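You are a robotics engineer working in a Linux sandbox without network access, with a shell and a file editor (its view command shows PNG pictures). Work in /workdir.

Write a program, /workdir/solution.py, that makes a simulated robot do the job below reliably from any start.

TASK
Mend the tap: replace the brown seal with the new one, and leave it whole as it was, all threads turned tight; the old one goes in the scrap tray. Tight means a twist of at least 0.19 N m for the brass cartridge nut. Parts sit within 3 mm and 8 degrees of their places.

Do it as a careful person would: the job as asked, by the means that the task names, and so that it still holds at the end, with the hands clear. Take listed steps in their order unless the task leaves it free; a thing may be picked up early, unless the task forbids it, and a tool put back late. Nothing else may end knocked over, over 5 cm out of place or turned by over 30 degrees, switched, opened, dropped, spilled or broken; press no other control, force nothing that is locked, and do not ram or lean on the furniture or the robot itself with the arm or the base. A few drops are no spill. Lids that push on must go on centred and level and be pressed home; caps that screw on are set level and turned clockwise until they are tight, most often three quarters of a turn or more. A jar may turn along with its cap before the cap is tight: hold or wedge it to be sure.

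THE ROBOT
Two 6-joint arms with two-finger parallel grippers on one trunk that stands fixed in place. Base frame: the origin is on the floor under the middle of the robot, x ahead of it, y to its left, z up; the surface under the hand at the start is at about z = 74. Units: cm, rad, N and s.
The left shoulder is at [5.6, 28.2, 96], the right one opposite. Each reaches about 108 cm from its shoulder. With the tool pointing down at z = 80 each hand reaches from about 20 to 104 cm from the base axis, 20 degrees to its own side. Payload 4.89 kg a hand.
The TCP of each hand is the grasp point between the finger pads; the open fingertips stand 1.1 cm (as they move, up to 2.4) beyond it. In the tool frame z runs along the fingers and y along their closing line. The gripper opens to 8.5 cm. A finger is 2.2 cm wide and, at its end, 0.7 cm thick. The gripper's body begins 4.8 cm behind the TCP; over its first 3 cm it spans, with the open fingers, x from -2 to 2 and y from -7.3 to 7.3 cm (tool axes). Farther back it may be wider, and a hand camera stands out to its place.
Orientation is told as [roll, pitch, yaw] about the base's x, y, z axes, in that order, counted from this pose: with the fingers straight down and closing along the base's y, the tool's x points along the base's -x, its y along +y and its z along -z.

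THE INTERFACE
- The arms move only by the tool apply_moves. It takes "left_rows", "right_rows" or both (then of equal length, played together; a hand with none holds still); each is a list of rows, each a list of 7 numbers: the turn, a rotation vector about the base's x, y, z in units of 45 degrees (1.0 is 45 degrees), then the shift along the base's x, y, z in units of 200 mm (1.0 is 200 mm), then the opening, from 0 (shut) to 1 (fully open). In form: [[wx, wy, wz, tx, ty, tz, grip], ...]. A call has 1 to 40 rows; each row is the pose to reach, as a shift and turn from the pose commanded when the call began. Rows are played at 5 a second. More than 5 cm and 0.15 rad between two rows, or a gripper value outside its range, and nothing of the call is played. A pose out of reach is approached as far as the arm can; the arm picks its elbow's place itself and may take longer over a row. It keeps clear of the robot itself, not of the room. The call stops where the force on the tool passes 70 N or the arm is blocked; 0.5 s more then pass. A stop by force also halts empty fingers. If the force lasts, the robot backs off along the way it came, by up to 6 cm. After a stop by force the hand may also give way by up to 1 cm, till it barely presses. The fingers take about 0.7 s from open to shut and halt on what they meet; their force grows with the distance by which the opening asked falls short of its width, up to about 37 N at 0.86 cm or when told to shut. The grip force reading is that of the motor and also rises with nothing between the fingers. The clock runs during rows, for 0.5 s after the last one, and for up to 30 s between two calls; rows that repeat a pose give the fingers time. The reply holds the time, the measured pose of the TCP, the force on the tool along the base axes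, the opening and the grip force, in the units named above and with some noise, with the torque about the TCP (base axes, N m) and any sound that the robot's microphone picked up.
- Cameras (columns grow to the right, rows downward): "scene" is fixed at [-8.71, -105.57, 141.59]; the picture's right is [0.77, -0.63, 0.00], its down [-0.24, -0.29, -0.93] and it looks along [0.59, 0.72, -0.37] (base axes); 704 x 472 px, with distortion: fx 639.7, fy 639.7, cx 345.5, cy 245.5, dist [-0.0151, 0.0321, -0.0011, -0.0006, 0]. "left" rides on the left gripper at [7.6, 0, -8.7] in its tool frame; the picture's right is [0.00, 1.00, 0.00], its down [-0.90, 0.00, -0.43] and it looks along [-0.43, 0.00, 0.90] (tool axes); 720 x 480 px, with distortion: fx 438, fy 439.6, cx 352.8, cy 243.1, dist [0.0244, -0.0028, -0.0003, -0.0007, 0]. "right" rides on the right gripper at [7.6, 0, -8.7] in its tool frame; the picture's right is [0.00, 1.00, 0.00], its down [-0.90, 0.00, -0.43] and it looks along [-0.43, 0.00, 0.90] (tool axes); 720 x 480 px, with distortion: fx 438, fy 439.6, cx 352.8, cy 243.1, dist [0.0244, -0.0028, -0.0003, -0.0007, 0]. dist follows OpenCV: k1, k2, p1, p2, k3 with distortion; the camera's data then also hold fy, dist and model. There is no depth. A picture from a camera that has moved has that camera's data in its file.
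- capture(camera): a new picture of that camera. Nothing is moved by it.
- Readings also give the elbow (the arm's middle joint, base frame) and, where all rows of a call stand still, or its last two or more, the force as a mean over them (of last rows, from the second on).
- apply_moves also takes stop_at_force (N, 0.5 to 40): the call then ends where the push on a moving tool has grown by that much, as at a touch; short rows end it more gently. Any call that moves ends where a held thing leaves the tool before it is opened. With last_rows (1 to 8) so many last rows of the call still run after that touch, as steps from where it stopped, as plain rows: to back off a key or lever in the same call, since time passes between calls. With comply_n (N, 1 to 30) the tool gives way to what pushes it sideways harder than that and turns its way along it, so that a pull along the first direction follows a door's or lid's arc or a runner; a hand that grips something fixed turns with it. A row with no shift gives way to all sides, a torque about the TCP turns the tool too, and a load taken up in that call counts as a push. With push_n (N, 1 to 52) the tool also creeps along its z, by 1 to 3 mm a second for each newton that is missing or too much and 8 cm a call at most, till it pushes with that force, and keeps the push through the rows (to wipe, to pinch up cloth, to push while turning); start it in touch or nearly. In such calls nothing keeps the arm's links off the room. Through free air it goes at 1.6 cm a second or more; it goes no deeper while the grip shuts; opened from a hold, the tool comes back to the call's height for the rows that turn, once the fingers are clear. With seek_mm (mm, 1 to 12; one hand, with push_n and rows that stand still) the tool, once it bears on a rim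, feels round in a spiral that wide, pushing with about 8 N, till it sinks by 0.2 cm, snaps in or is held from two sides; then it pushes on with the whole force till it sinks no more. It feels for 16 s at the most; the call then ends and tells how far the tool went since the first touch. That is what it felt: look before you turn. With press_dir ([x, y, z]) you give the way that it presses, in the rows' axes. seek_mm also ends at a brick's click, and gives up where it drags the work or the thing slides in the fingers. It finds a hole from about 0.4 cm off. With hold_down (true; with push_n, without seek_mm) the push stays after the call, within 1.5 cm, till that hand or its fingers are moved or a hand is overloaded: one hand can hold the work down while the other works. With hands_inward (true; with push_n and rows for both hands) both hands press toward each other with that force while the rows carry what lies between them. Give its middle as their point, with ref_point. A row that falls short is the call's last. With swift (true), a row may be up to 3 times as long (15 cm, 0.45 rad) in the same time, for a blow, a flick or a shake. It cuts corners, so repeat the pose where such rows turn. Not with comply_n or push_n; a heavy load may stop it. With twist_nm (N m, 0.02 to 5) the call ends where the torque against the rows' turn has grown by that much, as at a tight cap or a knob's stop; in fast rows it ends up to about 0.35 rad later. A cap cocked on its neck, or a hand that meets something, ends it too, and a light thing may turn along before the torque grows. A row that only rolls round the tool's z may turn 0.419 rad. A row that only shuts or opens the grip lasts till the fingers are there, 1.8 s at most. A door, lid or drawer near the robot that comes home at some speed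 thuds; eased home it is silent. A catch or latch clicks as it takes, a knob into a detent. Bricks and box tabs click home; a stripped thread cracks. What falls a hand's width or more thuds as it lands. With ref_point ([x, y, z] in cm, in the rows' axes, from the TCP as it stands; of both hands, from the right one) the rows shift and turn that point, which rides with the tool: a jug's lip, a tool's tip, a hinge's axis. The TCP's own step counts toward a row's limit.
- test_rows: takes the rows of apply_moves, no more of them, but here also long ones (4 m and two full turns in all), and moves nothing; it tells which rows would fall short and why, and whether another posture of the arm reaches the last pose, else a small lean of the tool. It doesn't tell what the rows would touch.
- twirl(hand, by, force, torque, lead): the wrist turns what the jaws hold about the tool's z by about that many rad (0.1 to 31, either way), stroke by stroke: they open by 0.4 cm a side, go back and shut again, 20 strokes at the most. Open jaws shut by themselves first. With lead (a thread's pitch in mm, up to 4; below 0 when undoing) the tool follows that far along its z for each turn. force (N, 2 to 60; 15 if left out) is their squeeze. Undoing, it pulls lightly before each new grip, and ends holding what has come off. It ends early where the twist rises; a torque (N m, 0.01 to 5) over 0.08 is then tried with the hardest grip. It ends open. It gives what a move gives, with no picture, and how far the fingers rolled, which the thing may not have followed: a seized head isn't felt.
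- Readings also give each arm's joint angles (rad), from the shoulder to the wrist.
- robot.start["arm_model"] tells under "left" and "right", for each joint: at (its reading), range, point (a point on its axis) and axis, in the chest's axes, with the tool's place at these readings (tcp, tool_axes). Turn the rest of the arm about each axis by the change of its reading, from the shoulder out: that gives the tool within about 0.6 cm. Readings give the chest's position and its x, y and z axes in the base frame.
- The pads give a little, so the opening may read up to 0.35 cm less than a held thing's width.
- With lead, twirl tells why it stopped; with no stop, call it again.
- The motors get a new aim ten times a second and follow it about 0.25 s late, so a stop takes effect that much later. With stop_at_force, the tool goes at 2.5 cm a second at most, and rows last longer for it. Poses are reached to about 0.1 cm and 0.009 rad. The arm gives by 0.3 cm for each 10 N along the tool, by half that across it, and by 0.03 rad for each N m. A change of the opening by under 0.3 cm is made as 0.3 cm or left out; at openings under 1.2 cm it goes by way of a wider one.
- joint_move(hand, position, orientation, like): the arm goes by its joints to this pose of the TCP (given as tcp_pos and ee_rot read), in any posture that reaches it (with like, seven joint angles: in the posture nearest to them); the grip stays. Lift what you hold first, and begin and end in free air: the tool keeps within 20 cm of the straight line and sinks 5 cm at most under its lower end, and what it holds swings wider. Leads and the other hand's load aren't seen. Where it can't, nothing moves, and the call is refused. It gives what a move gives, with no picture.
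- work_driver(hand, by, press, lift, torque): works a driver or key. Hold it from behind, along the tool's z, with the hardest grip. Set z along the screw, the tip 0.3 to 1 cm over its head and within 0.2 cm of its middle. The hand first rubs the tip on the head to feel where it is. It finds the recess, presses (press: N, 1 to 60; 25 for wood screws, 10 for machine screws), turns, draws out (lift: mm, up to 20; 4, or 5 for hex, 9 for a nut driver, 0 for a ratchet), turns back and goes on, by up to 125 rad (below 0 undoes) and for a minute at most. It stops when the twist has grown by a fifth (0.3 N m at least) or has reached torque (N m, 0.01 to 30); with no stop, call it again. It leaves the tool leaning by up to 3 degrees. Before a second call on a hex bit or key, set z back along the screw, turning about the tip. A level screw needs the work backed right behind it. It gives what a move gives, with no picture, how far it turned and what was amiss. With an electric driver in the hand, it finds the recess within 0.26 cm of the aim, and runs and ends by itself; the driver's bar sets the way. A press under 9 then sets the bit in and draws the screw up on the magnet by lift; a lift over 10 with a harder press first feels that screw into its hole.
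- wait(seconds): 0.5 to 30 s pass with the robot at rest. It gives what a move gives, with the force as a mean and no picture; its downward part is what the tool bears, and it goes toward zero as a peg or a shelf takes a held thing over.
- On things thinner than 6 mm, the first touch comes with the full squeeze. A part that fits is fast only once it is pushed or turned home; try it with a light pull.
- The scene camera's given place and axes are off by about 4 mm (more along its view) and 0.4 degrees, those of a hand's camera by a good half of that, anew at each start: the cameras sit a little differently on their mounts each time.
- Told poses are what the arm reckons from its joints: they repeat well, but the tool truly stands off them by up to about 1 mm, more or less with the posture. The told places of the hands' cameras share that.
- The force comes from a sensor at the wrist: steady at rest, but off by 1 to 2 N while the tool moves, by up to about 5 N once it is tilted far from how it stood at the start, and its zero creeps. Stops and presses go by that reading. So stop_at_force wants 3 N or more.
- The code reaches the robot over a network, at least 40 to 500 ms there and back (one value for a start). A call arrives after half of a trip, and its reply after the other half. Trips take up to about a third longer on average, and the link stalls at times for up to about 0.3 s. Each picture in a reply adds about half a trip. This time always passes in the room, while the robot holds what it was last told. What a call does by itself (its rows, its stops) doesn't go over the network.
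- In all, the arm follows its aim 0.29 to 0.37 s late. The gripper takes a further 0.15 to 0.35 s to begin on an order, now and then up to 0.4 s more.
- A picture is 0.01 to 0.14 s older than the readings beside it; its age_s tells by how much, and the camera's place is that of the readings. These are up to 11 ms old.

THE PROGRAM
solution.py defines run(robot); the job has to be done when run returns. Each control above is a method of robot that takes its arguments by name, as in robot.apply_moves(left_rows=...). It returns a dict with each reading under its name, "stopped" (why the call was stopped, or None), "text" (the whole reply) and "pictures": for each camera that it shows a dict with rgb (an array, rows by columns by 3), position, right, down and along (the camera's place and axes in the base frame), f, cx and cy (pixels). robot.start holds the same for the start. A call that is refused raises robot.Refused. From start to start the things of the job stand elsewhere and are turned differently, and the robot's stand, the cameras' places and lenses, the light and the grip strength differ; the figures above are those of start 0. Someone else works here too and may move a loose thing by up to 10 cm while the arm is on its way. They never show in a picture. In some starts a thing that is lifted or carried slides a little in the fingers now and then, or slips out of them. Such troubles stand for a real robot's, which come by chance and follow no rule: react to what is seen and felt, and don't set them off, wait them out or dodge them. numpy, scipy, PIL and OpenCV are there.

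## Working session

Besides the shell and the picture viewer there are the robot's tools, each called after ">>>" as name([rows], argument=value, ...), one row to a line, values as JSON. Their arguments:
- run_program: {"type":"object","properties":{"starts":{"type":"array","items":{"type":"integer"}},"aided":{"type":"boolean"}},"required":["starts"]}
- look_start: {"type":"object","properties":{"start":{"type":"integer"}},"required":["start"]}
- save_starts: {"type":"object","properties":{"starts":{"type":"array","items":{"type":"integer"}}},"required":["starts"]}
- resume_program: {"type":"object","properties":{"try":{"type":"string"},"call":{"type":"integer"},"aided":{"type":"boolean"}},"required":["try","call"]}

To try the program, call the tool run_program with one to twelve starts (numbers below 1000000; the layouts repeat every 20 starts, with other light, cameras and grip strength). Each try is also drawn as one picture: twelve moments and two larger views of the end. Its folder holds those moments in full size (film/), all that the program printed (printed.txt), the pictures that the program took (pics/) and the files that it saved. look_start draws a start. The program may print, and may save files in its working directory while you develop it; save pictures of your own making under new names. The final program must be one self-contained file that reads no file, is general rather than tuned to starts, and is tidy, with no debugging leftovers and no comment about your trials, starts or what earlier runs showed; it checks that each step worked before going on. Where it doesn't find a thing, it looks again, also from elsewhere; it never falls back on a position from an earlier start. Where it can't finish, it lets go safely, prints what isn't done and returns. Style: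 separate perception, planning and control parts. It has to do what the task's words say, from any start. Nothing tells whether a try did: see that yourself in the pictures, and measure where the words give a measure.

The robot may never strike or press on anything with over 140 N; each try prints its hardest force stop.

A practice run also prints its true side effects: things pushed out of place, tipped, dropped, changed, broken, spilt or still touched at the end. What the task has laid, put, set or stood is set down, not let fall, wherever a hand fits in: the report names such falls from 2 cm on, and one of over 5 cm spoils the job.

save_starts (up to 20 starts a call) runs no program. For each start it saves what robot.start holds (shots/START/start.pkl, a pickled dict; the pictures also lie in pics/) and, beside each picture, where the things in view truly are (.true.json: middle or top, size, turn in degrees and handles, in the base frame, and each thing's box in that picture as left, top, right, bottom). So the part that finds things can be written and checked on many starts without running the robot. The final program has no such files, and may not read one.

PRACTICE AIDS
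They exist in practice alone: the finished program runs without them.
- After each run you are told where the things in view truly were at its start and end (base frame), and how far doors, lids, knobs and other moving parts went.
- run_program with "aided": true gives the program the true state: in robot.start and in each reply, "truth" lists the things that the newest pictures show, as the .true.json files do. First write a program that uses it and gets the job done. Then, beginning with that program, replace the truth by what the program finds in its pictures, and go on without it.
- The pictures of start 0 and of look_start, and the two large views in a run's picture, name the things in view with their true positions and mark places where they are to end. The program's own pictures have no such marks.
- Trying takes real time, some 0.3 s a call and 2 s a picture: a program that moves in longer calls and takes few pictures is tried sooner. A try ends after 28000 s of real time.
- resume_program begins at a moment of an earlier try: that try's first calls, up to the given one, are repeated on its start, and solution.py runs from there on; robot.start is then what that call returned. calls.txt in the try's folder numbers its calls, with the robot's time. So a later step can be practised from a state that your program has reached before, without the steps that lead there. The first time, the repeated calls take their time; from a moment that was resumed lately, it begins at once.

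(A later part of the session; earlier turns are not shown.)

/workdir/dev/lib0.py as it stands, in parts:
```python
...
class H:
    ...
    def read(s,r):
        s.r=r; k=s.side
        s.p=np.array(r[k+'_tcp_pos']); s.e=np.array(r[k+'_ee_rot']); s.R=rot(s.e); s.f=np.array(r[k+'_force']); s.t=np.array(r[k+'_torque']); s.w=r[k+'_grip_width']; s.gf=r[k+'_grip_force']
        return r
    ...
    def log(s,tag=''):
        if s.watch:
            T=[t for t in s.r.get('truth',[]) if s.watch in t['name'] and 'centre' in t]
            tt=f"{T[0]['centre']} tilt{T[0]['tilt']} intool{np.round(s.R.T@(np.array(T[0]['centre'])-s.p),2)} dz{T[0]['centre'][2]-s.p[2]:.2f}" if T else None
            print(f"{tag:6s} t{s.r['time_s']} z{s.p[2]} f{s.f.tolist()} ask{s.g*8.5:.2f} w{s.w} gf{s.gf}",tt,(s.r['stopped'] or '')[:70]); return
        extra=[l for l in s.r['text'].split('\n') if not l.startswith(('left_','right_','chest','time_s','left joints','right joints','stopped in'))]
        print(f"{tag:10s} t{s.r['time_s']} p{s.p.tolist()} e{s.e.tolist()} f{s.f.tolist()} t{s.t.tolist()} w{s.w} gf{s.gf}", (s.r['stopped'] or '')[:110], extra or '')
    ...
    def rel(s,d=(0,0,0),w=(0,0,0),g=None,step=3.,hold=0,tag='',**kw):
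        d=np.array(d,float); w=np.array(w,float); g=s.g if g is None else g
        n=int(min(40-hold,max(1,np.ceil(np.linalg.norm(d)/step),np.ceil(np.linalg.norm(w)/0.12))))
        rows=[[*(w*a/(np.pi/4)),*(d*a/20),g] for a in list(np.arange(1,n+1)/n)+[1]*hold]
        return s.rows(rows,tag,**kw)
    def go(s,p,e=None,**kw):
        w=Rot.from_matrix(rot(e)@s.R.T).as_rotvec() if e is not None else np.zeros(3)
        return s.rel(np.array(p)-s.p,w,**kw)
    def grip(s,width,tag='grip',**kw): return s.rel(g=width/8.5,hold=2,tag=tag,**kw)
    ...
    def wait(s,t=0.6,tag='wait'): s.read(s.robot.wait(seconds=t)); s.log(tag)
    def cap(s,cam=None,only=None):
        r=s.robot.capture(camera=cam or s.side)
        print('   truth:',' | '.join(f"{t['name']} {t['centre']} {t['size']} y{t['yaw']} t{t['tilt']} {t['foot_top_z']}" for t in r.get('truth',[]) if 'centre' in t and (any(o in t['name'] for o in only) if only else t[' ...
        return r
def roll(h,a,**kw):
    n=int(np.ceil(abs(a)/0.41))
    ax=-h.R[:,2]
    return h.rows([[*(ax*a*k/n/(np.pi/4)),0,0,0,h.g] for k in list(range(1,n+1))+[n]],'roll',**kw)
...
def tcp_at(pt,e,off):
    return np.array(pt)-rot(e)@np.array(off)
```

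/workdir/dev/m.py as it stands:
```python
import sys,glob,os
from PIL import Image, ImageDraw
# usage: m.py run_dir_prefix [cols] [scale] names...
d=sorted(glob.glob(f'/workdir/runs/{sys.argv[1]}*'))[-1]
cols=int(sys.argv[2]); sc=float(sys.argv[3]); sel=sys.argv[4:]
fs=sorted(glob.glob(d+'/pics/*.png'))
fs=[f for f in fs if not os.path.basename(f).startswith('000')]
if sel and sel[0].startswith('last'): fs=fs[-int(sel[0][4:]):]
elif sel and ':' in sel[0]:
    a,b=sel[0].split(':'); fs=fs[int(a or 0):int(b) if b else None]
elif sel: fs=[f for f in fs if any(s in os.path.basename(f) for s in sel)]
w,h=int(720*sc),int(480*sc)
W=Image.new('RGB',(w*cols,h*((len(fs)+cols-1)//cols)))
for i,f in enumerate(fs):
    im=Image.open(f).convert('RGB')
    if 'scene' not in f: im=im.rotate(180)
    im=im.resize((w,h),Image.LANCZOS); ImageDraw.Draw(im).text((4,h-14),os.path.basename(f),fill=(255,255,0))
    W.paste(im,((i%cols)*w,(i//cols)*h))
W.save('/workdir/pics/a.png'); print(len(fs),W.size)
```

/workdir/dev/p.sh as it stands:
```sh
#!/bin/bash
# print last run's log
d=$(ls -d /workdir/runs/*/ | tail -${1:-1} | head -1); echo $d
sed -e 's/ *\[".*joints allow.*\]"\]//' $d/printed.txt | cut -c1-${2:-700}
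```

>>> resume_program(try="010_start3", call=146, aided=true)

```text
start 3: the program ran to its end; ended at 381 s after 18 calls; force stops 0; side effects: tap old seal was dropped, not set down; picture: runs/014_start3/film.png
truly, at the start (base frame, cm): new seal middle [53.5, -27.1, 75.7], turned -123.0 degrees; chrome spout middle [60.0, 2.6, 81.0], turned -140.0 degrees; white bearing ring middle [63.0, -1.0, 83.2], turned -90.0 degrees; chrome dome middle [63.0, -1.0, 85.4], turned -90.0 degrees; tap lever middle [59.7, -1.0, 88.7], turned -90.0 degrees; brown seal middle [63.0, -1.0, 79.0], turned -90.0 degrees; scrap tray top [66.0, 29.0, 74.4], turned -90.0 degrees; seal rest middle [53.5, -27.1, 74.7], turned -123.0 degrees; scrap tray middle [66.0, 29.0, 75.2], turned -90.0 degrees; tap leaflet middle [88.0, -25.1, 87.3], turned -80.0 degrees
truly, at the end (base frame, cm): new seal middle [53.5, -27.1, 75.7], turned -123.0 degrees; chrome spout middle [50.0, 12.5, 75.7], turned -140.0 degrees; white bearing ring middle [66.0, -27.0, 74.3], turned -89.0 degrees; chrome dome middle [65.9, -18.0, 75.8], turned -90.0 degrees; blue cartridge middle [63.0, -1.0, 86.0], turned -90.0 degrees; brass cartridge nut middle [46.1, -3.0, 75.5], turned -4.0 degrees; tap lever middle [44.7, -13.0, 75.3], turned -90.0 degrees; brown seal middle [63.0, -0.9, 78.9], turned -96.0 degrees; scrap tray middle [66.0, 29.0, 75.2], turned -90.0 degrees; seal rest middle [53.5, -27.1, 74.7], turned -123.0 degrees; tap leaflet middle [88.0, -25.1, 87.3], turned -80.0 degrees; brass air vent middle [62.6, 55.9, 79.1], turned -90.0 degrees; flow meter middle [56.2, 55.9, 79.3], turned -90.0 degrees
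   truth: brown seal [63.0, -1.0, 80.0] [5.3, 5.3, 0.7] y-90.0 t0 [79.6, 80.4]
       t357.5 z81.58 f[-0.5, 0.8, -0.5] ask0.00 w5.25 gf35.7 [63.1, -1.0, 80.8] tilt0 intool[-0.1  -0.08  1.16] dz-0.78 
       t359.0 z82.36 f[-0.8, 0.9, -0.8] ask0.00 w5.25 gf36.0 [63.1, -1.0, 81.5] tilt0 intool[-0.04 -0.1   1.22] dz-0.86 
       t360.5 z83.21 f[-1.3, 1.1, -0.7] ask0.00 w5.25 gf35.9 [63.1, -1.0, 82.4] tilt0 intool[-0.09 -0.08  1.2 ] dz-0.81 
       t362.1 z83.99 f[-1.3, 0.5, -1.0] ask0.00 w5.25 gf36.2 [63.0, -1.0, 83.2] tilt0 intool[-0.04 -0.09  1.12] dz-0.79 
       t363.6 z84.77 f[-0.8, 2.1, 0.2] ask0.00 w5.25 gf36.0 [63.0, -1.0, 83.9] tilt0 intool[-0.   -0.07  1.19] dz-0.87 
       t365.1 z85.58 f[-0.9, 1.2, -0.8] ask0.00 w5.25 gf36.1 [63.0, -1.0, 84.8] tilt0 intool[-0.06 -0.1   1.12] dz-0.78 
       t366.6 z86.39 f[-0.8, 1.4, -0.6] ask0.00 w5.25 gf35.8 [63.0, -1.0, 85.6] tilt0 intool[-0.06 -0.1   1.14] dz-0.79 
       t368.1 z87.23 f[-1.1, 1.6, -0.7] ask0.00 w5.25 gf36.2 [63.0, -1.0, 86.4] tilt0 intool[-0.02 -0.09  1.16] dz-0.83 
       t369.6 z88.02 f[-1.5, 1.6, -1.0] ask0.00 w5.25 gf35.8 [63.0, -1.0, 87.2] tilt0 intool[-0.04 -0.1   1.16] dz-0.82 
       t371.1 z88.76 f[-0.6, 1.7, -0.7] ask0.00 w5.25 gf35.5 [63.0, -1.0, 87.9] tilt0 intool[-0.02 -0.1   1.19] dz-0.86 
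grip   t372.6 z88.76 f[-0.7, 1.9, -0.6] ask3.00 w5.25 gf36.0 [63.0, -1.0, 88.0] tilt0 intool[-0.09 -0.1   1.12] dz-0.76 
grip   t374.2 z88.76 f[-0.7, 1.8, -0.7] ask3.50 w5.25 gf35.5 [63.0, -1.0, 88.0] tilt0 intool[-0.09 -0.1   1.12] dz-0.76 
grip   t375.7 z88.76 f[-0.7, 1.9, -0.7] ask4.00 w5.25 gf35.7 [63.0, -1.0, 88.0] tilt0 intool[-0.09 -0.1   1.12] dz-0.76 
grip   t377.2 z88.76 f[-0.6, 1.7, -0.7] ask4.50 w5.25 gf35.4 [63.0, -1.0, 88.0] tilt0 intool[-0.09 -0.1   1.12] dz-0.76 
grip   t378.7 z88.76 f[-0.8, 2.0, -0.6] ask4.85 w5.28 gf15.9 [63.0, -1.0, 88.0] tilt0 intool[-0.09 -0.1   1.12] dz-0.76 
grip   t380.9 z88.76 f[-0.7, 1.8, -0.6] ask5.15 w5.18 gf0.0 [63.0, -0.9, 78.9] tilt0 intool[ 6.11 -0.05  7.78] dz-9.86 
   truth: brown seal [63.0, -0.9, 78.9] [5.3, 5.3, 0.7] y-96.0 t0 [78.6, 79.3]
```

```bash
cd /workdir; cat > dev/e.py <<'EOF'
def run(robot):
    R=H(robot,'right'); L=H(robot,'left')
    R.watch='new'
    R.cap(only=['new'])
    e=[0,-0.8,0.995]; off=[0.45,0,1.45]
    pt=np.array([53.5,-27.1,75.75])
    for w in (5.0,4.8,4.4,3.8):
        R.grip(6.5)
        T=[t for t in R.r['truth'] if 'new' in t['name']][0]
        R.go(tcp_at([*T['centre'][:2],75.75+(5.3-w)*0.08],e,off),e,hold=1)
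        R.grip(w)
        R.rel([0,0,0.6],step=0.3,hold=1)
        R.wait(3)
        R.rel([0,0,0.6],step=0.3,hold=1)
        R.wait(3)
        R.rel([0,0,-1.2],step=0.3,hold=1)
EOF
cat dev/lib0.py dev/e.py > solution.py
```

```text
(no output)
```

>>> resume_program(try="013_start3", call=161, aided=true)

```text
start 3: the program ran to its end; ended at 460 s after 33 calls; force stops 0; side effects: tap seal is still touched; picture: runs/015_start3/film.png
truly, at the start (base frame, cm): new seal middle [53.5, -27.1, 75.7], turned -123.0 degrees; chrome spout middle [60.0, 2.6, 81.0], turned -140.0 degrees; white bearing ring middle [63.0, -1.0, 83.2], turned -90.0 degrees; chrome dome middle [63.0, -1.0, 85.4], turned -90.0 degrees; tap lever middle [59.7, -1.0, 88.7], turned -90.0 degrees; brown seal middle [63.0, -1.0, 79.0], turned -90.0 degrees; scrap tray top [66.0, 29.0, 74.4], turned -90.0 degrees; seal rest middle [53.5, -27.1, 74.7], turned -123.0 degrees; scrap tray middle [66.0, 29.0, 75.2], turned -90.0 degrees; tap leaflet middle [88.0, -25.1, 87.3], turned -80.0 degrees
truly, at the end (base frame, cm): new seal middle [53.6, -27.2, 75.8], turned -123.0 degrees; chrome spout middle [50.0, 12.5, 75.7], turned -140.0 degrees; white bearing ring middle [66.0, -27.0, 74.3], turned -89.0 degrees; chrome dome middle [65.9, -18.0, 75.8], turned -90.0 degrees; blue cartridge middle [63.0, -1.0, 86.0], turned -90.0 degrees; brass cartridge nut middle [46.1, -3.0, 75.5], turned -4.0 degrees; tap lever middle [44.7, -13.0, 75.3], turned -90.0 degrees; brown seal middle [66.1, 28.2, 74.7], turned -90.0 degrees; scrap tray top [66.0, 29.0, 74.4], turned -90.0 degrees; seal rest middle [53.5, -27.1, 74.7], turned -123.0 degrees; flow meter middle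 [56.2, 55.9, 79.3], turned -90.0 degrees; brass air vent middle [62.6, 55.9, 79.1], turned -90.0 degrees; flow meter middle [56.2, 62.5, 79.3], turned -90.0 degrees; brass air vent middle [62.6, 62.5, 79.1], turned -90.0 degrees; dial thermometer middle [69.2, 58.5, 77.8], turned -90.0 degrees; tap leaflet middle [88.0, -25.1, 87.3], turned -80.0 degrees
t413.7 z77.68 f[-1.2, 1.2, 0.8] ask4.80 w4.86 gf1.3 [53.5, -27.1, 75.9] tilt0 intool[0.74 0.04 1.79] dz-1.78 
wait   t417.4 z77.68 f[-1.6, 0.9, 1.7] ask4.80 w4.86 gf1.3 [53.5, -27.2, 75.7] tilt0 intool[ 0.94 -0.01  1.88] dz-1.98 
       t419.0 z78.31 f[-1.5, 0.8, 0.5] ask4.80 w4.86 gf1.7 [53.5, -27.2, 76.0] tilt0 intool[ 1.19 -0.02  2.09] dz-2.31 
wait   t422.7 z78.31 f[-1.7, 0.7, 0.9] ask4.80 w4.83 gf0.5 [53.5, -27.2, 75.7] tilt0 intool[ 1.41 -0.02  2.3 ] dz-2.61 
       t424.6 z77.17 f[-1.2, 0.5, 1.5] ask4.80 w4.83 gf0.9 [53.5, -27.2, 75.8] tilt0 intool[ 0.51 -0.06  1.44] dz-1.37 
grip   t426.7 z77.17 f[-1.2, 0.6, 1.6] ask6.50 w6.56 gf0.0 [53.5, -27.2, 75.7] tilt0 intool[ 0.58 -0.06  1.51] dz-1.47 
       t428.0 z77.07 f[-1.0, 1.5, 1.4] ask6.50 w6.56 gf0.1 [53.5, -27.2, 75.7] tilt0 intool[ 0.49 -0.03  1.46] dz-1.37 
grip   t430.0 z77.07 f[-0.9, 1.4, 1.8] ask4.40 w4.48 gf0.8 [53.5, -27.2, 75.8] tilt0 intool[ 0.42 -0.03  1.39] dz-1.27 
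       t431.5 z77.66 f[-1.4, 0.6, 0.1] ask4.40 w4.48 gf0.8 [53.5, -27.2, 76.3] tilt0 intool[0.49 0.   1.45] dz-1.36 
wait   t435.2 z77.66 f[-1.2, 0.6, 0.8] ask4.40 w4.51 gf1.2 [53.5, -27.2, 75.8] tilt0 intool[0.85 0.01 1.8 ] dz-1.86 
       t436.7 z78.26 f[-1.5, 0.5, 0.8] ask4.40 w4.51 gf1.4 [53.5, -27.2, 75.9] tilt0 intool[ 1.19 -0.    2.16] dz-2.36 
wait   t440.5 z78.25 f[-1.8, 0.5, 0.8] ask4.40 w4.48 gf1.5 [53.5, -27.2, 75.8] tilt0 intool[ 1.26 -0.    2.22] dz-2.45 
       t442.4 z77.11 f[-1.2, 1.2, 1.3] ask4.40 w4.48 gf1.2 [53.5, -27.2, 75.7] tilt0 intool[ 0.49 -0.04  1.52] dz-1.41 
grip   t444.3 z77.11 f[-0.7, 1.1, 0.7] ask6.50 w6.56 gf0.0 [53.5, -27.3, 75.7] tilt0 intool[ 0.58 -0.02  1.43] dz-1.41 
       t445.6 z77.19 f[-0.8, 0.7, 1.4] ask6.50 w6.56 gf0.0 [53.5, -27.3, 75.7] tilt0 intool[0.55 0.04 1.56] dz-1.49 
grip   t447.8 z77.2 f[-1.3, 0.4, 1.5] ask3.80 w3.84 gf1.1 [53.6, -27.2, 75.7] tilt0 intool[ 0.46 -0.    1.67] dz-1.50 
       t449.3 z77.84 f[-1.3, 1.0, 1.0] ask3.80 w3.84 gf1.6 [53.6, -27.2, 76.4] tilt0 intool[ 0.42 -0.02  1.63] dz-1.44 
wait   t453.1 z77.84 f[-1.3, 0.6, 1.2] ask3.80 w3.84 gf1.6 [53.6, -27.2, 76.4] tilt0 intool[ 0.42 -0.01  1.63] dz-1.44 
       t454.6 z78.41 f[-1.5, 1.4, 0.8] ask3.80 w3.84 gf1.7 [53.6, -27.2, 77.0] tilt0 intool[ 0.41 -0.01  1.6 ] dz-1.41 
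wait   t458.3 z78.41 f[-1.5, 1.2, 0.7] ask3.80 w3.84 gf1.7 [53.6, -27.2, 77.0] tilt0 intool[ 0.41 -0.01  1.6 ] dz-1.41 
       t460.2 z77.22 f[-1.1, 1.3, 0.8] ask3.80 w3.84 gf1.4 [53.6, -27.2, 75.8] tilt0 intool[ 0.4  -0.02  1.62] dz-1.42
```

```bash
cd /workdir; dev/p.sh 1 200 | head -14
```

```text
/workdir/runs/015_start3/
   truth: new seal [53.5, -27.1, 75.7] [5.3, 5.3, 0.7] y-123.0 t0 [75.4, 76.1]
grip   t391.1 z77.02 f[-1.4, 0.5, 1.1] ask6.50 w6.53 gf0.1 [53.5, -27.1, 75.7] tilt0 intool[0.42 0.03 1.47] dz-1.32 
       t392.4 z77.12 f[-1.3, 0.9, 2.0] ask6.50 w6.53 gf0.1 [53.5, -27.1, 75.7] tilt0 intool[0.48 0.02 1.54] dz-1.42 
grip   t394.5 z77.13 f[-1.4, 0.9, 1.6] ask5.00 w5.06 gf1.0 [53.5, -27.1, 75.8] tilt0 intool[ 0.46 -0.    1.44] dz-1.33 
       t396.0 z77.73 f[-1.6, 1.1, 0.2] ask5.00 w5.06 gf0.4 [53.5, -27.1, 76.3] tilt0 intool[ 0.54 -0.01  1.49] dz-1.43 
wait   t399.8 z77.73 f[-1.7, 0.9, 0.2] ask5.00 w5.06 gf0.5 [53.5, -27.1, 76.3] tilt0 intool[ 0.54 -0.01  1.49] dz-1.43 
       t401.3 z78.28 f[-2.0, 1.2, 1.3] ask5.00 w5.06 gf0.9 [53.5, -27.1, 76.9] tilt0 intool[ 0.5  -0.01  1.46] dz-1.38 
wait   t405.1 z78.28 f[-1.8, 1.4, 1.1] ask5.00 w5.06 gf0.6 [53.5, -27.1, 76.9] tilt0 intool[ 0.5  -0.01  1.46] dz-1.38 
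       t407.0 z77.13 f[-1.2, 0.5, 1.8] ask5.00 w5.06 gf0.7 [53.5, -27.1, 75.7] tilt0 intool[ 0.55 -0.02  1.49] dz-1.43 
grip   t408.9 z77.13 f[-1.5, 0.5, 1.6] ask6.50 w6.53 gf0.0 [53.5, -27.1, 75.7] tilt0 intool[ 0.55 -0.02  1.49] dz-1.43 
       t410.2 z77.13 f[-0.6, 0.5, 1.9] ask6.50 w6.53 gf0.1 [53.5, -27.1, 75.7] tilt0 intool[0.49 0.02 1.55] dz-1.43 
grip   t412.2 z77.13 f[-0.9, 0.1, 1.6] ask4.80 w4.83 gf0.0 [53.5, -27.1, 75.7] tilt0 intool[0.49 0.02 1.55] dz-1.43 
       t413.7 z77.68 f[-1.2, 1.2, 0.8] ask4.80 w4.86 gf1.3 [53.5, -27.1, 75.9] tilt0 intool[0.74 0.04 1.79] dz-1.78 
```

```bash
cd /workdir; cat > dev/e.py <<'EOF'
def run(robot):
    R=H(robot,'right'); L=H(robot,'left')
    R.watch='new'
    R.cap(only=['new'])
    c=np.array([62.98,-0.95])
    e=[0,-0.8,0.995]; off=[0.45,0,1.7]
    pt=np.array([53.5,-27.1,75.75])
    R.go(tcp_at(pt,e,off),e,hold=1)
    R.grip(0)
    R.rel([0,0,2],step=0.5,hold=1)
    R.cap(only=['new'])
    R.go(tcp_at(pt+[0,0,16],e,off),e)
    R.go(tcp_at([*c,91],e,off),e,hold=1)
    R.cap(only=['new'])
    for z in (89.6,89.0,88.5,88.0):
        R.go(tcp_at([*c,z],e,off),e,hold=3,step=0.3)
    R.wait(3)
    R.cap(only=['new'])
    R.rel([0,0,-2],step=0.2,stop_at_force=3)
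    R.wait(1)
    R.cap(only=['new'])
EOF
cat dev/lib0.py dev/e.py > solution.py
```

```text
(no output)
```

>>> resume_program(try="013_start3", call=161, aided=true)

```text
start 3: the program ran to its end; ended at 419 s after 17 calls; force stops 1, the hardest at 76 N; side effects: tap rest is still touched; tap seal is still touched; picture: runs/016_start3/film.png
truly, at the start (base frame, cm): new seal middle [53.5, -27.1, 75.7], turned -123.0 degrees; chrome spout middle [60.0, 2.6, 81.0], turned -140.0 degrees; white bearing ring middle [63.0, -1.0, 83.2], turned -90.0 degrees; chrome dome middle [63.0, -1.0, 85.4], turned -90.0 degrees; tap lever middle [59.7, -1.0, 88.7], turned -90.0 degrees; brown seal middle [63.0, -1.0, 79.0], turned -90.0 degrees; scrap tray top [66.0, 29.0, 74.4], turned -90.0 degrees; seal rest middle [53.5, -27.1, 74.7], turned -123.0 degrees; scrap tray middle [66.0, 29.0, 75.2], turned -90.0 degrees; tap leaflet middle [88.0, -25.1, 87.3], turned -80.0 degrees
truly, at the end (base frame, cm): new seal middle [63.3, -0.9, 91.0], turned -123.0 degrees; chrome spout middle [50.0, 12.5, 75.7], turned -140.0 degrees; white bearing ring middle [66.0, -27.0, 74.3], turned -89.0 degrees; chrome dome middle [65.9, -18.0, 75.8], turned -90.0 degrees; blue cartridge middle [63.0, -1.0, 86.0], turned -90.0 degrees; tap lever middle [44.7, -13.0, 75.3], turned -90.0 degrees; brown seal middle [66.1, 28.2, 74.7], turned -90.0 degrees; scrap tray top [66.0, 29.0, 74.4], turned -90.0 degrees; seal rest middle [63.3, -0.9, 89.9], turned -122.0 degrees; flow meter middle [56.2, 55.9, 79.3], turned -90.0 degrees; brass air vent middle [62.6, 55.9, 79.1], turned -90.0 degrees; flow meter middle [56.2, 62.5, 79.3], turned -90.0 degrees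; brass air vent middle [62.6, 62.5, 79.1], turned -90.0 degrees; dial thermometer middle [69.2, 58.5, 77.8], turned -90.0 degrees; tap leaflet middle [88.0, -25.1, 87.3], turned -80.0 degrees; scrap tray middle [66.0, 29.0, 75.2], turned -90.0 degrees
   truth: new seal [53.5, -27.1, 75.7] [5.3, 5.3, 0.7] y-123.0 t0 [75.4, 76.1]
       t390.5 z77.22 f[-1.4, 0.4, 0.4] ask7.01 w7.01 gf0.1 [53.5, -27.1, 75.7] tilt0 intool[ 0.46 -0.01  1.71] dz-1.52 
grip   t393.2 z77.25 f[-2.2, 0.4, 1.2] ask0.00 w2.69 gf37.2 [53.6, -27.0, 75.7] tilt0 intool[ 0.39 -0.05  1.83] dz-1.55 
       t395.1 z79.26 f[-1.4, 0.4, 0.8] ask0.00 w2.69 gf37.0 [53.6, -27.0, 77.7] tilt0 intool[ 0.39 -0.04  1.83] dz-1.56 
   truth: new seal [53.6, -27.0, 77.7] [5.3, 5.3, 0.7] y-123.0 t0 [77.4, 78.1]
       t397.4 z93.29 f[-1.1, 0.2, 0.4] ask0.00 w2.69 gf36.7 [53.6, -27.0, 91.8] tilt0 intool[ 0.32 -0.03  1.81] dz-1.49 
       t400.6 z92.47 f[-1.6, 0.3, 1.0] ask0.00 w2.69 gf36.8 [63.2, -0.9, 91.0] tilt1 intool[ 0.32 -0.13  1.77] dz-1.47 
   truth: new seal [63.2, -0.9, 91.0] [5.3, 5.3, 0.7] y-123.0 t1 [90.6, 91.3]
       t403.5 z92.27 f[-1.4, 2.7, 23.9] ask0.00 w2.69 gf36.7 [63.2, -0.9, 90.9] tilt0 intool[ 0.28 -0.11  1.71] dz-1.37 
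       t406.2 z92.22 f[-2.1, 2.6, 59.9] ask0.00 w2.69 gf37.3 [63.2, -0.8, 90.9] tilt1 intool[ 0.21 -0.12  1.73] dz-1.32 
       t407.7 z92.23 f[-1.9, 1.0, 5.8] ask0.00 w2.69 gf36.6 [63.2, -0.9, 90.9] tilt0 intool[ 0.25 -0.12  1.7 ] dz-1.33 stopped in row 4 (right hand): the force on the tool passed its limit 
       t411.2 z92.17 f[-4.5, 1.7, 58.9] ask0.00 w2.69 gf36.5 [63.2, -0.8, 90.9] tilt0 intool[ 0.2  -0.04  1.69] dz-1.27 
wait   t415.1 z92.17 f[-4.0, 1.6, 58.5] ask0.00 w2.69 gf36.3 [63.2, -0.8, 90.9] tilt0 intool[ 0.2  -0.04  1.69] dz-1.27 
   truth: new seal [63.2, -0.8, 90.9] [5.3, 5.3, 0.7] y-123.0 t0 [90.5, 91.3]
       t416.7 z92.23 f[-2.8, 1.0, 4.3] ask0.00 w2.69 gf36.7 [63.3, -0.9, 91.0] tilt0 intool[ 0.19 -0.09  1.65] dz-1.23 stopped in row 2 (right hand): the force on the tool changed by as muc
wait   t418.4 z92.23 f[-2.6, 0.6, 3.9] ask0.00 w2.69 gf36.6 [63.3, -0.9, 91.0] tilt0 intool[ 0.19 -0.1   1.65] dz-1.23 
   truth: new seal [63.3, -0.9, 91.0] [5.3, 5.3, 0.7] y-123.0 t0 [90.6, 91.3]
```

```bash
cd /workdir; python3 dev/m.py 016 4 0.6 last4; tail -3 runs/016*/calls.txt | tr '\n' ';'
```

```text
4 (1728, 288)
176 416.7 s apply_moves;177 418.4 s wait;178 418.7 s capture;
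```

View /workdir/pics/a.png

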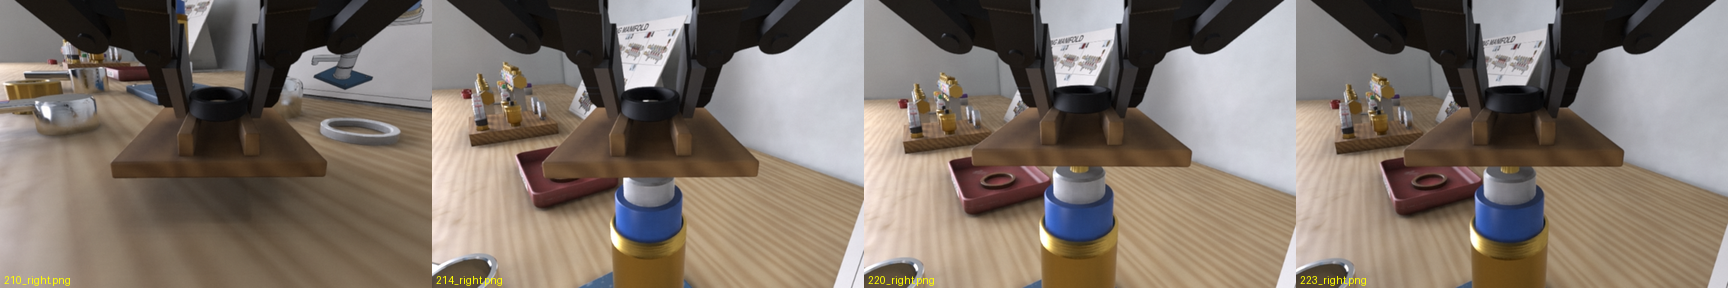

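```bash
cd /workdir; cat > dev/e.py <<'EOF'
def run(robot):
    R=H(robot,'right'); L=H(robot,'left')
    R.watch='new'
    R.cap(only=['new'])
    c=np.array([62.98,-0.95])
    e=[0,-0.8,0.995]; off=[0.45,0,1.7]
    pt=np.array([53.5,-27.1,75.75])
    R.go(tcp_at(pt,e,off),e,hold=1)
    R.grip(3.2)
    R.rel([0,0,1.5],step=0.5,hold=1)
    R.grip(0)
    R.go(tcp_at(pt+[0,0,16],e,off),e)
    R.go(tcp_at([*c,91],e,off),e,hold=1)
    R.cap(only=['new'])
    for z in (89.6,89.0,88.5,88.0):
        R.go(tcp_at([*c,z],e,off),e,hold=3,step=0.3,stop_at_force=4)
    R.wait(3)
    R.cap(only=['new'])
    R.rel([0,0,-2],step=0.2,stop_at_force=3)
    R.wait(1)
    R.cap(only=['new'])
EOF
cat dev/lib0.py dev/e.py > solution.py
```

```text
(no output)
```

>>> resume_program(try="013_start3", call=161, aided=true)

```text
start 3: the program ran to its end; ended at 420 s after 17 calls; force stops 0; side effects: tap seal is still touched; picture: runs/017_start3/film.png
truly, at the start (base frame, cm): new seal middle [53.5, -27.1, 75.7], turned -123.0 degrees; chrome spout middle [60.0, 2.6, 81.0], turned -140.0 degrees; white bearing ring middle [63.0, -1.0, 83.2], turned -90.0 degrees; chrome dome middle [63.0, -1.0, 85.4], turned -90.0 degrees; tap lever middle [59.7, -1.0, 88.7], turned -90.0 degrees; brown seal middle [63.0, -1.0, 79.0], turned -90.0 degrees; scrap tray top [66.0, 29.0, 74.4], turned -90.0 degrees; seal rest middle [53.5, -27.1, 74.7], turned -123.0 degrees; scrap tray middle [66.0, 29.0, 75.2], turned -90.0 degrees; tap leaflet middle [88.0, -25.1, 87.3], turned -80.0 degrees
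truly, at the end (base frame, cm): new seal middle [62.9, -1.2, 86.1], turned -122.0 degrees; chrome spout middle [50.0, 12.5, 75.7], turned -140.0 degrees; white bearing ring middle [66.0, -27.0, 74.3], turned -89.0 degrees; chrome dome middle [65.9, -18.0, 75.8], turned -90.0 degrees; blue cartridge middle [63.0, -1.0, 86.0], turned -90.0 degrees; tap lever middle [44.7, -13.0, 75.3], turned -90.0 degrees; brown seal middle [66.1, 28.2, 74.7], turned -90.0 degrees; scrap tray top [66.0, 29.0, 74.4], turned -90.0 degrees; seal rest middle [53.5, -27.1, 74.7], turned -123.0 degrees; flow meter middle [56.2, 55.9, 79.3], turned -90.0 degrees; brass air vent middle [62.6, 55.9, 79.1], turned -90.0 degrees; scrap tray middle [66.0, 29.0, 75.2], turned -90.0 degrees; flow meter middle [56.2, 62.5, 79.3], turned -90.0 degrees; brass air vent middle [62.6, 62.5, 79.1], turned -90.0 degrees; dial thermometer middle [69.2, 58.5, 77.8], turned -90.0 degrees; tap leaflet middle [88.0, -25.1, 87.3], turned -80.0 degrees
   truth: new seal [53.5, -27.1, 75.7] [5.3, 5.3, 0.7] y-123.0 t0 [75.4, 76.1]
       t390.5 z77.22 f[-1.2, 0.2, 0.0] ask7.01 w7.01 gf0.1 [53.5, -27.1, 75.7] tilt0 intool[ 0.46 -0.01  1.71] dz-1.52 
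grip   t392.6 z77.23 f[-1.2, 0.6, 0.7] ask3.20 w3.33 gf3.8 [53.5, -27.0, 75.8] tilt0 intool[0.34 0.04 1.7 ] dz-1.43 
       t394.4 z78.73 f[-1.1, 1.0, 0.9] ask3.20 w3.33 gf3.5 [53.5, -27.1, 77.3] tilt0 intool[ 0.4  -0.01  1.64] dz-1.43 
grip   t397.1 z78.73 f[-1.1, 1.0, 0.7] ask0.00 w2.53 gf35.6 [53.6, -27.0, 77.0] tilt0 intool[ 0.52 -0.04  1.95] dz-1.73 
       t399.0 z93.32 f[-1.4, 1.4, 1.1] ask0.00 w2.53 gf35.8 [53.5, -27.0, 91.5] tilt1 intool[0.6  0.02 1.99] dz-1.82 
       t402.1 z92.51 f[-1.5, 0.7, 0.8] ask0.00 w2.53 gf35.8 [63.1, -0.9, 90.7] tilt1 intool[ 0.63 -0.04  1.95] dz-1.81 
   truth: new seal [63.1, -0.9, 90.7] [5.3, 5.3, 0.7] y-123.0 t1 [90.3, 91.1]
       t405.0 z91.08 f[-1.1, 0.8, 1.1] ask0.00 w2.53 gf35.1 [63.1, -0.9, 89.3] tilt1 intool[ 0.59 -0.04  1.95] dz-1.78 
       t406.9 z90.55 f[-1.4, 0.6, 2.1] ask0.00 w5.25 gf36.6 [62.8, -1.3, 89.1] tilt7 intool[ 0.65 -0.03  1.41] dz-1.45 
       t408.9 z89.97 f[-2.1, 0.5, 1.7] ask0.00 w5.28 gf37.0 [62.8, -1.3, 88.6] tilt7 intool[ 0.58 -0.04  1.37] dz-1.37 
       t410.8 z89.49 f[-2.0, 0.5, 1.4] ask0.00 w5.28 gf36.4 [62.9, -1.2, 88.1] tilt7 intool[ 0.57 -0.06  1.41] dz-1.39 
wait   t414.6 z89.49 f[-1.7, 0.2, 1.3] ask0.00 w5.28 gf36.8 [62.9, -1.2, 88.1] tilt7 intool[ 0.57 -0.06  1.41] dz-1.39 
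   truth: new seal [62.9, -1.2, 88.1] [5.3, 5.3, 0.7] y-122.0 t7 [87.4, 88.8]
       t417.9 z87.5 f[-1.1, 1.8, 1.9] ask0.00 w5.28 gf36.5 [62.9, -1.2, 86.1] tilt7 intool[ 0.59 -0.02  1.4 ] dz-1.40 
wait   t419.6 z87.49 f[-1.2, 1.7, 1.8] ask0.00 w5.28 gf37.5 [62.9, -1.2, 86.1] tilt7 intool[ 0.58 -0.01  1.39] dz-1.39 
   truth: new seal [62.9, -1.2, 86.1] [5.3, 5.3, 0.7] y-122.0 t7 [85.4, 86.8]
```

```bash
cd /workdir; python3 dev/m.py 017 3 0.7 last3; tail -12 runs/017*/calls.txt | tr '\n' ';'
```

```text
3 (1509, 336)
167 399.0 s apply_moves;168 402.1 s apply_moves;169 402.4 s capture;170 405.0 s apply_moves;171 406.9 s apply_moves;172 408.9 s apply_moves;173 410.8 s apply_moves;174 414.6 s wait;175 414.8 s capture;176 417.9 s apply_moves;177 419.6 s wait;178 419.9 s capture;
```

View /workdir/pics/a.png

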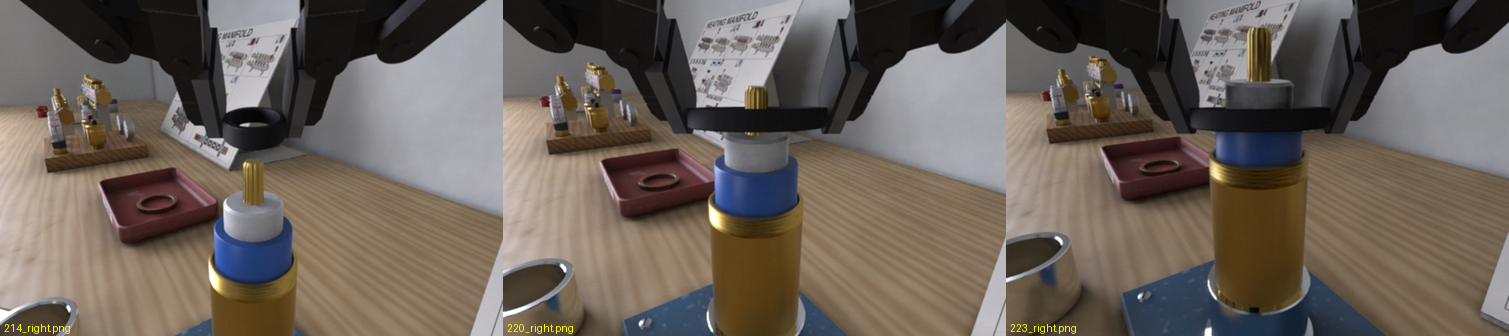

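```bash
cd /workdir; cat >> dev/lib0.py <<'EOF'
def T(h,name):
    return [t for t in h.r['truth'] if name in t['name'] and 'centre' in t][0]
EOF
cat > dev/e.py <<'EOF'
def run(robot):
    R=H(robot,'right'); L=H(robot,'left')
    R.watch='new'
    R.cap(only=['new'])
    c=np.array([62.98,-0.95])
    R.wait(0.5)
    R.rel([*(np.array([63,-1])-T(R,'new')['centre'][:2]),0],hold=1)
    R.rel([0,0,-7.6],step=0.3,stop_at_force=4)
    R.wait(0.5)
    R.grip(6.3)
    R.rel([0,0,16],step=2)
    R.watch=None
    R.go([49.78,12.81,96],[0,0,-0.871],g=4.5/8.5)
    R.cap(only=['spout','new'])
    R.go([49.78,12.81,78.3],[0,0,-0.871],hold=1)
    R.watch='spout'
    R.grip(0)
    R.go([49.78,12.81,95],[0,0,-0.871])
    R.go([59.8,2.84,95],[0,0,-0.871])
    R.go([59.8,2.84,90],[0,0,-0.871],hold=1)
    R.rel([0,0,-7],step=0.3,stop_at_force=5)
    R.wait(0.5)
    R.grip(4.2)
    R.rel([0,0,12])
    R.watch=None
    R.go([66,-26.95,95],[0,0,0],g=7/8.5)
    R.go([66,-26.95,85],[0,0,0])
    R.cap(only=['ring'])
    R.go([66,-26.95,76.2],[0,0,0],hold=1)
    R.watch='ring'
    R.grip(0)
    R.go([66,-26.95,94],[0,0,0])
    R.go([*c,94],[0,0,0])
    R.go([*c,89],[0,0,0],hold=1)
    R.rel([0,0,-4.5],step=0.3,stop_at_force=4)
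    R.grip(6.3)
    R.rel([0,0,10])
    R.watch=None
    R.go([46.05,-2.89,95],[0,0,0],g=7/8.5)
    R.go([46.05,-2.89,85],[0,0,0])
    R.cap(only=['nut'])
    R.go([46.05,-2.89,77.1],[0,0,0],hold=1)
    R.watch='nut'
    R.grip(0)
    R.go([46.05,-2.89,95],[0,0,0])
    R.go([*c,95],[0,0,0])
    roll(R,2.6)
    R.go([*c,92],[0,0,2.6],hold=1)
    R.rel([0,0,-5.5],step=0.3,stop_at_force=4)
    R.wait(0.5)
EOF
cat dev/lib0.py dev/e.py > solution.py
```

```text
(no output)
```

>>> resume_program(try="017_start3", call=178, aided=true)

```text
start 3: the program ran to its end; ended at 505 s after 40 calls; force stops 0; side effects: tap nut is still touched; picture: runs/018_start3/film.png
truly, at the start (base frame, cm): new seal middle [53.5, -27.1, 75.7], turned -123.0 degrees; chrome spout middle [60.0, 2.6, 81.0], turned -140.0 degrees; white bearing ring middle [63.0, -1.0, 83.2], turned -90.0 degrees; chrome dome middle [63.0, -1.0, 85.4], turned -90.0 degrees; tap lever middle [59.7, -1.0, 88.7], turned -90.0 degrees; brown seal middle [63.0, -1.0, 79.0], turned -90.0 degrees; scrap tray top [66.0, 29.0, 74.4], turned -90.0 degrees; seal rest middle [53.5, -27.1, 74.7], turned -123.0 degrees; scrap tray middle [66.0, 29.0, 75.2], turned -90.0 degrees; tap leaflet middle [88.0, -25.1, 87.3], turned -80.0 degrees
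truly, at the end (base frame, cm): new seal middle [63.0, -1.0, 79.0], turned -122.0 degrees; chrome spout middle [60.0, 2.5, 81.0], turned -140.0 degrees; white bearing ring middle [63.0, -1.0, 83.2], turned -89.0 degrees; chrome dome middle [65.9, -18.0, 75.8], turned -90.0 degrees; blue cartridge middle [63.0, -1.0, 86.0], turned -90.0 degrees; brass cartridge nut middle [63.0, -1.0, 85.7], turned 145.0 degrees; tap lever middle [44.7, -13.0, 75.3], turned -90.0 degrees; brown seal middle [66.1, 28.2, 74.7], turned -90.0 degrees; scrap tray top [66.0, 29.0, 74.4], turned -90.0 degrees; seal rest middle [53.5, -27.1, 74.7], turned -123.0 degrees; flow meter middle [56.2, 55.9, 79.3], turned -90.0 degrees; brass air vent middle [62.6, 55.9, 79.1], turned -90.0 degrees; scrap tray middle [66.0, 29.0, 75.2], turned -90.0 degrees; flow meter middle [56.2, 62.5, 79.3], turned -90.0 degrees; brass air vent middle [62.6, 62.5, 79.1], turned -90.0 degrees; dial thermometer middle [69.2, 58.5, 77.8], turned -90.0 degrees
 -0.1] t[-0.02, 0.03, 0.0] w7.04 gf0.2  
   truth: white bearing ring [66.0, -27.0, 74.3] [5.2, 5.2, 0.7] y-89.0 t0 [74.0, 74.7]
           t466.8 p[65.97, -27.02, 76.18] e[-0.003, 0.0, 0.0] f[-0.6, -0.6, 0.4] t[0.06, -0.11, -0.01] w7.04 gf0.1  
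grip   t468.9 z76.2 f[-0.5, -0.7, 0.5] ask0.00 w5.18 gf36.4 [65.9, -27.1, 74.3] tilt0 intool[ 0.07 -0.08  1.9 ] dz-1.90 
       t471.0 z94.02 f[-0.1, -0.1, 0.1] ask0.00 w5.18 gf36.3 [66.0, -27.0, 92.1] tilt1 intool[-0.02 -0.04  1.92] dz-1.92 
       t473.8 z93.95 f[0.2, -0.3, -0.3] ask0.00 w5.18 gf36.6 [63.0, -0.9, 92.1] tilt0 intool[-0.03 -0.04  1.85] dz-1.85 
       t475.3 z89.05 f[-0.5, 0.1, 0.6] ask0.00 w5.18 gf36.7 [63.0, -1.1, 87.2] tilt0 intool[-0.   -0.11  1.85] dz-1.85 
       t479.2 z85.0 f[0.3, -0.1, 1.3] ask0.00 w5.18 gf36.8 [63.0, -1.0, 83.1] tilt0 intool[-0.01 -0.04  1.9 ] dz-1.90 stopped in row 15 (right hand): the force on the tool changed by as mu
grip   t480.9 z85.0 f[0.2, -0.9, 0.7] ask6.30 w6.27 gf0.0 [63.0, -1.0, 83.2] tilt1 intool[-0.01 -0.04  1.8 ] dz-1.80 
       t482.7 z94.97 f[0.5, -0.5, 0.1] ask6.30 w6.27 gf0.1 [63.0, -1.0, 83.2] tilt1 intool[-0.    0.08 11.77] dz-11.77 
           t484.8 p[46.08, -2.85, 95.0] e[0.0, -0.002, -0.002] f[0.2, -0.4, -0.2] t[0.04, 0.0, -0.03] w7.01 gf0.1  
           t486.5 p[46.11, -2.89, 85.01] e[-0.002, 0.002, -0.002] f[-0.2, -0.1, -0.1] t[-0.03, -0.06, -0.03] w7.01 gf0.0  
   truth: brass cartridge nut [46.1, -3.0, 75.5] [4.9, 4.9, 3.0] y-4.0 t0 [74.0, 77.0]
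           t488.6 p[46.04, -2.9, 77.14] e[-0.002, 0.002, 0.0] f[0.6, -0.1, 0.3] t[-0.02, 0.04, -0.01] w7.01 gf0.0  
grip   t490.7 z77.15 f[-0.8, -0.2, 3.4] ask0.00 w4.93 gf36.7 [46.1, -3.0, 75.5] tilt0 intool[-0.06 -0.1   1.65] dz-1.65 
       t492.9 z94.99 f[0.4, 0.4, -1.1] ask0.00 w4.93 gf36.2 [46.0, -3.0, 93.3] tilt0 intool[ 0.01 -0.1   1.69] dz-1.69 
       t495.0 z94.95 f[-0.7, 0.0, -1.5] ask0.00 w4.93 gf36.2 [63.0, -1.0, 93.3] tilt0 intool[ 0.   -0.08  1.65] dz-1.65 
roll   t497.5 z94.98 f[0.3, -0.7, -0.2] ask0.00 w4.93 gf36.3 [63.0, -1.0, 93.3] tilt0 intool[0.05 0.08 1.68] dz-1.68 
       t498.8 z91.95 f[0.4, -0.5, -0.6] ask0.00 w4.93 gf36.5 [63.0, -1.1, 90.3] tilt0 intool[0.06 0.09 1.65] dz-1.65 
       t503.3 z87.34 f[0.2, 0.0, 1.0] ask0.00 w4.93 gf36.2 [63.0, -1.0, 85.7] tilt0 intool[0.08 0.06 1.64] dz-1.64 stopped in row 18 (right hand): the force on the tool changed by as mu
wait   t504.5 z87.35 f[0.5, -0.3, 0.3] ask0.00 w4.93 gf36.7 [63.0, -1.0, 85.7] tilt0 intool[0.08 0.06 1.65] dz-1.65
```

```bash
cd /workdir; tail -1 runs/018*/calls.txt; dev/p.sh 1 190 | head -28
```

```text
218 504.5 s wait
/workdir/runs/018_start3/
   truth: new seal [62.9, -1.2, 86.1] [5.3, 5.3, 0.7] y-122.0 t7 [85.4, 86.8]
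wait   t421.6 z87.5 f[-1.0, 2.2, 1.8] ask0.00 w5.28 gf37.0 [62.9, -1.2, 86.1] tilt7 intool[ 0.59 -0.04  1.4 ] dz-1.40 
       t422.9 z87.49 f[-0.6, 1.0, 1.5] ask0.00 w5.28 gf36.9 [63.0, -1.0, 86.1] tilt7 intool[ 0.56 -0.1   1.42] dz-1.39 
       t428.9 z80.61 f[-1.5, 1.0, 0.5] ask0.00 w5.28 gf36.7 [63.0, -1.0, 79.2] tilt5 intool[ 0.61 -0.05  1.39] dz-1.41 stopped in row 26 (right hand): the force on the tool changed by as mu
wait   t430.1 z80.62 f[-1.8, 1.0, 0.3] ask0.00 w5.28 gf36.4 [63.0, -1.0, 79.2] tilt5 intool[ 0.61 -0.06  1.4 ] dz-1.42 
grip   t432.1 z80.62 f[-1.6, 1.1, 0.4] ask6.30 w6.37 gf0.1 [63.0, -1.0, 78.9] tilt0 intool[ 0.83 -0.06  1.61] dz-1.72 
       t434.6 z96.69 f[-1.4, 1.1, 0.9] ask6.30 w6.37 gf0.1 [63.0, -1.0, 78.9] tilt0 intool[12.31 -0.08 12.86] dz-17.79 
           t438.9 p[49.77, 12.78, 95.97] e[0.004, -0.002, -0.871] f[-0.1, -0.3, -0.2] t[0.02, -0.03, -0.04] w4.48 gf0.0  
   truth: new seal [63.0, -1.0, 78.9] [5.3, 5.3, 0.7] y-122.0 t0 [78.6, 79.3] | chrome spout [50.0, 12.5, 75.7] [5.2, 14.4, 3.5] y-140.0 t1 [73.8, 77.6]
           t441.7 p[49.8, 12.86, 78.25] e[-0.003, 0.0, -0.871] f[-0.6, 0.1, -0.4] t[-0.05, -0.13, 0.01] w4.48 gf0.1  
grip   t443.8 z78.26 f[-0.6, 0.2, -0.3] ask0.00 w2.59 gf36.7 [50.0, 12.6, 75.7] tilt1 intool[-0.32 -0.01  2.56] dz-2.56 
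       t445.9 z94.98 f[-0.2, -0.8, -2.4] ask0.00 w2.59 gf36.8 [50.0, 12.5, 92.4] tilt1 intool[-0.37  0.01  2.58] dz-2.58 
       t447.8 z95.07 f[0.2, 0.1, -2.1] ask0.00 w2.59 gf36.4 [60.0, 2.5, 92.5] tilt1 intool[-0.38 -0.08  2.57] dz-2.57 
       t449.4 z89.97 f[-0.4, -0.5, -2.3] ask0.00 w2.59 gf36.5 [60.0, 2.6, 87.4] tilt1 intool[-0.31 -0.02  2.57] dz-2.57 
       t455.0 z83.56 f[-0.3, -0.1, -1.8] ask0.00 w2.59 gf37.1 [60.0, 2.5, 81.0] tilt1 intool[-0.35 -0.06  2.56] dz-2.56 stopped in row 24 (right hand): the force on the tool changed by as mu
wait   t456.2 z83.57 f[-0.6, -0.2, -2.4] ask0.00 w2.59 gf36.6 [60.0, 2.5, 81.0] tilt1 intool[-0.34 -0.07  2.57] dz-2.57 
grip   t458.1 z83.57 f[-0.1, 0.0, 0.1] ask4.20 w4.22 gf0.0 [60.0, 2.5, 81.0] tilt1 intool[-0.35 -0.06  2.57] dz-2.57 
       t459.8 z95.56 f[0.3, 0.6, -0.3] ask4.20 w4.22 gf0.0 [60.0, 2.5, 81.0] tilt1 intool[-0.32 -0.11 14.56] dz-14.56 
           t462.9 p[65.91, -26.91, 94.97] e[0.0, 0.004, 0.002] f[-0.2, -0.3, -0.1] t[-0.01, -0.04, -0.04] w7.04 gf0.0  
           t464.7 p[66.1, -26.93, 85.06] e[-0.003, -0.001, 0.0] f[0.4, -0.1, -0.1] t[-0.02, 0.03, 0.0] w7.04 gf0.2  
   truth: white bearing ring [66.0, -27.0, 74.3] [5.2, 5.2, 0.7] y-89.0 t0 [74.0, 74.7]
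           t466.8 p[65.97, -27.02, 76.18] e[-0.003, 0.0, 0.0] f[-0.6, -0.6, 0.4] t[0.06, -0.11, -0.01] w7.04 gf0.1  
grip   t468.9 z76.2 f[-0.5, -0.7, 0.5] ask0.00 w5.18 gf36.4 [65.9, -27.1, 74.3] tilt0 intool[ 0.07 -0.08  1.9 ] dz-1.90 
       t471.0 z94.02 f[-0.1, -0.1, 0.1] ask0.00 w5.18 gf36.3 [66.0, -27.0, 92.1] tilt1 intool[-0.02 -0.04  1.92] dz-1.92 
       t473.8 z93.95 f[0.2, -0.3, -0.3] ask0.00 w5.18 gf36.6 [63.0, -0.9, 92.1] tilt0 intool[-0.03 -0.04  1.85] dz-1.85 
       t475.3 z89.05 f[-0.5, 0.1, 0.6] ask0.00 w5.18 gf36.7 [63.0, -1.1, 87.2] tilt0 intool[-0.   -0.11  1.85] dz-1.85 
       t479.2 z85.0 f[0.3, -0.1, 1.3] ask0.00 w5.18 gf36.8 [63.0, -1.0, 83.1] tilt0 intool[-0.01 -0.04  1.9 ] dz-1.90 stopped in row 15 (right hand): the force on the tool changed by as mu
```

```bash
cd /workdir; python3 - <<'EOF'
s=open('dev/lib0.py').read()
s=s.replace("""z{s.p[2]} f{s.f.tolist()} ask""","""z{s.p[2]} yaw{s.e[2]} f{s.f.tolist()} tz{s.t[2]} ask""").replace("tilt{T[0]['tilt']} intool","tilt{T[0]['tilt']} y{T[0]['yaw']} intool")
s=s.replace("""(s.r['stopped'] or '')[:70]); return""","""(s.r['stopped'] or '')[:90],[l for l in s.r['text'].split('\\n') if 'heard' in l] or ''); return""")
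open('dev/lib0.py','w').write(s)
EOF
cat > dev/e.py <<'EOF'
def run(robot):
    R=H(robot,'right'); L=H(robot,'left')
    R.watch='nut'
    R.cap(only=['nut'])
    c=np.array([62.98,-0.95])
    R.rel([0,0,-0.15],hold=1)
    for s in range(8):
        if s==0:
            for k in range(5): roll(R,-1.0,twist_nm=0.15)
        elif s==1:
            roll(R,-5.0,twist_nm=0.15,push_n=3)
        else:
            R.rel([0,0,-0.12],hold=1)
            roll(R,-5.0,twist_nm=0.15)
        if R.r['stopped']: break
        R.grip(5.8)
        roll(R,5.0)
        R.grip(0)
    for k in range(8):
        R.rel(w=[0,0,-0.03],hold=2,tag='tight')
        if abs(R.t[2])>0.45: break
EOF
cat dev/lib0.py dev/e.py > solution.py
```

```text
(no output)
```

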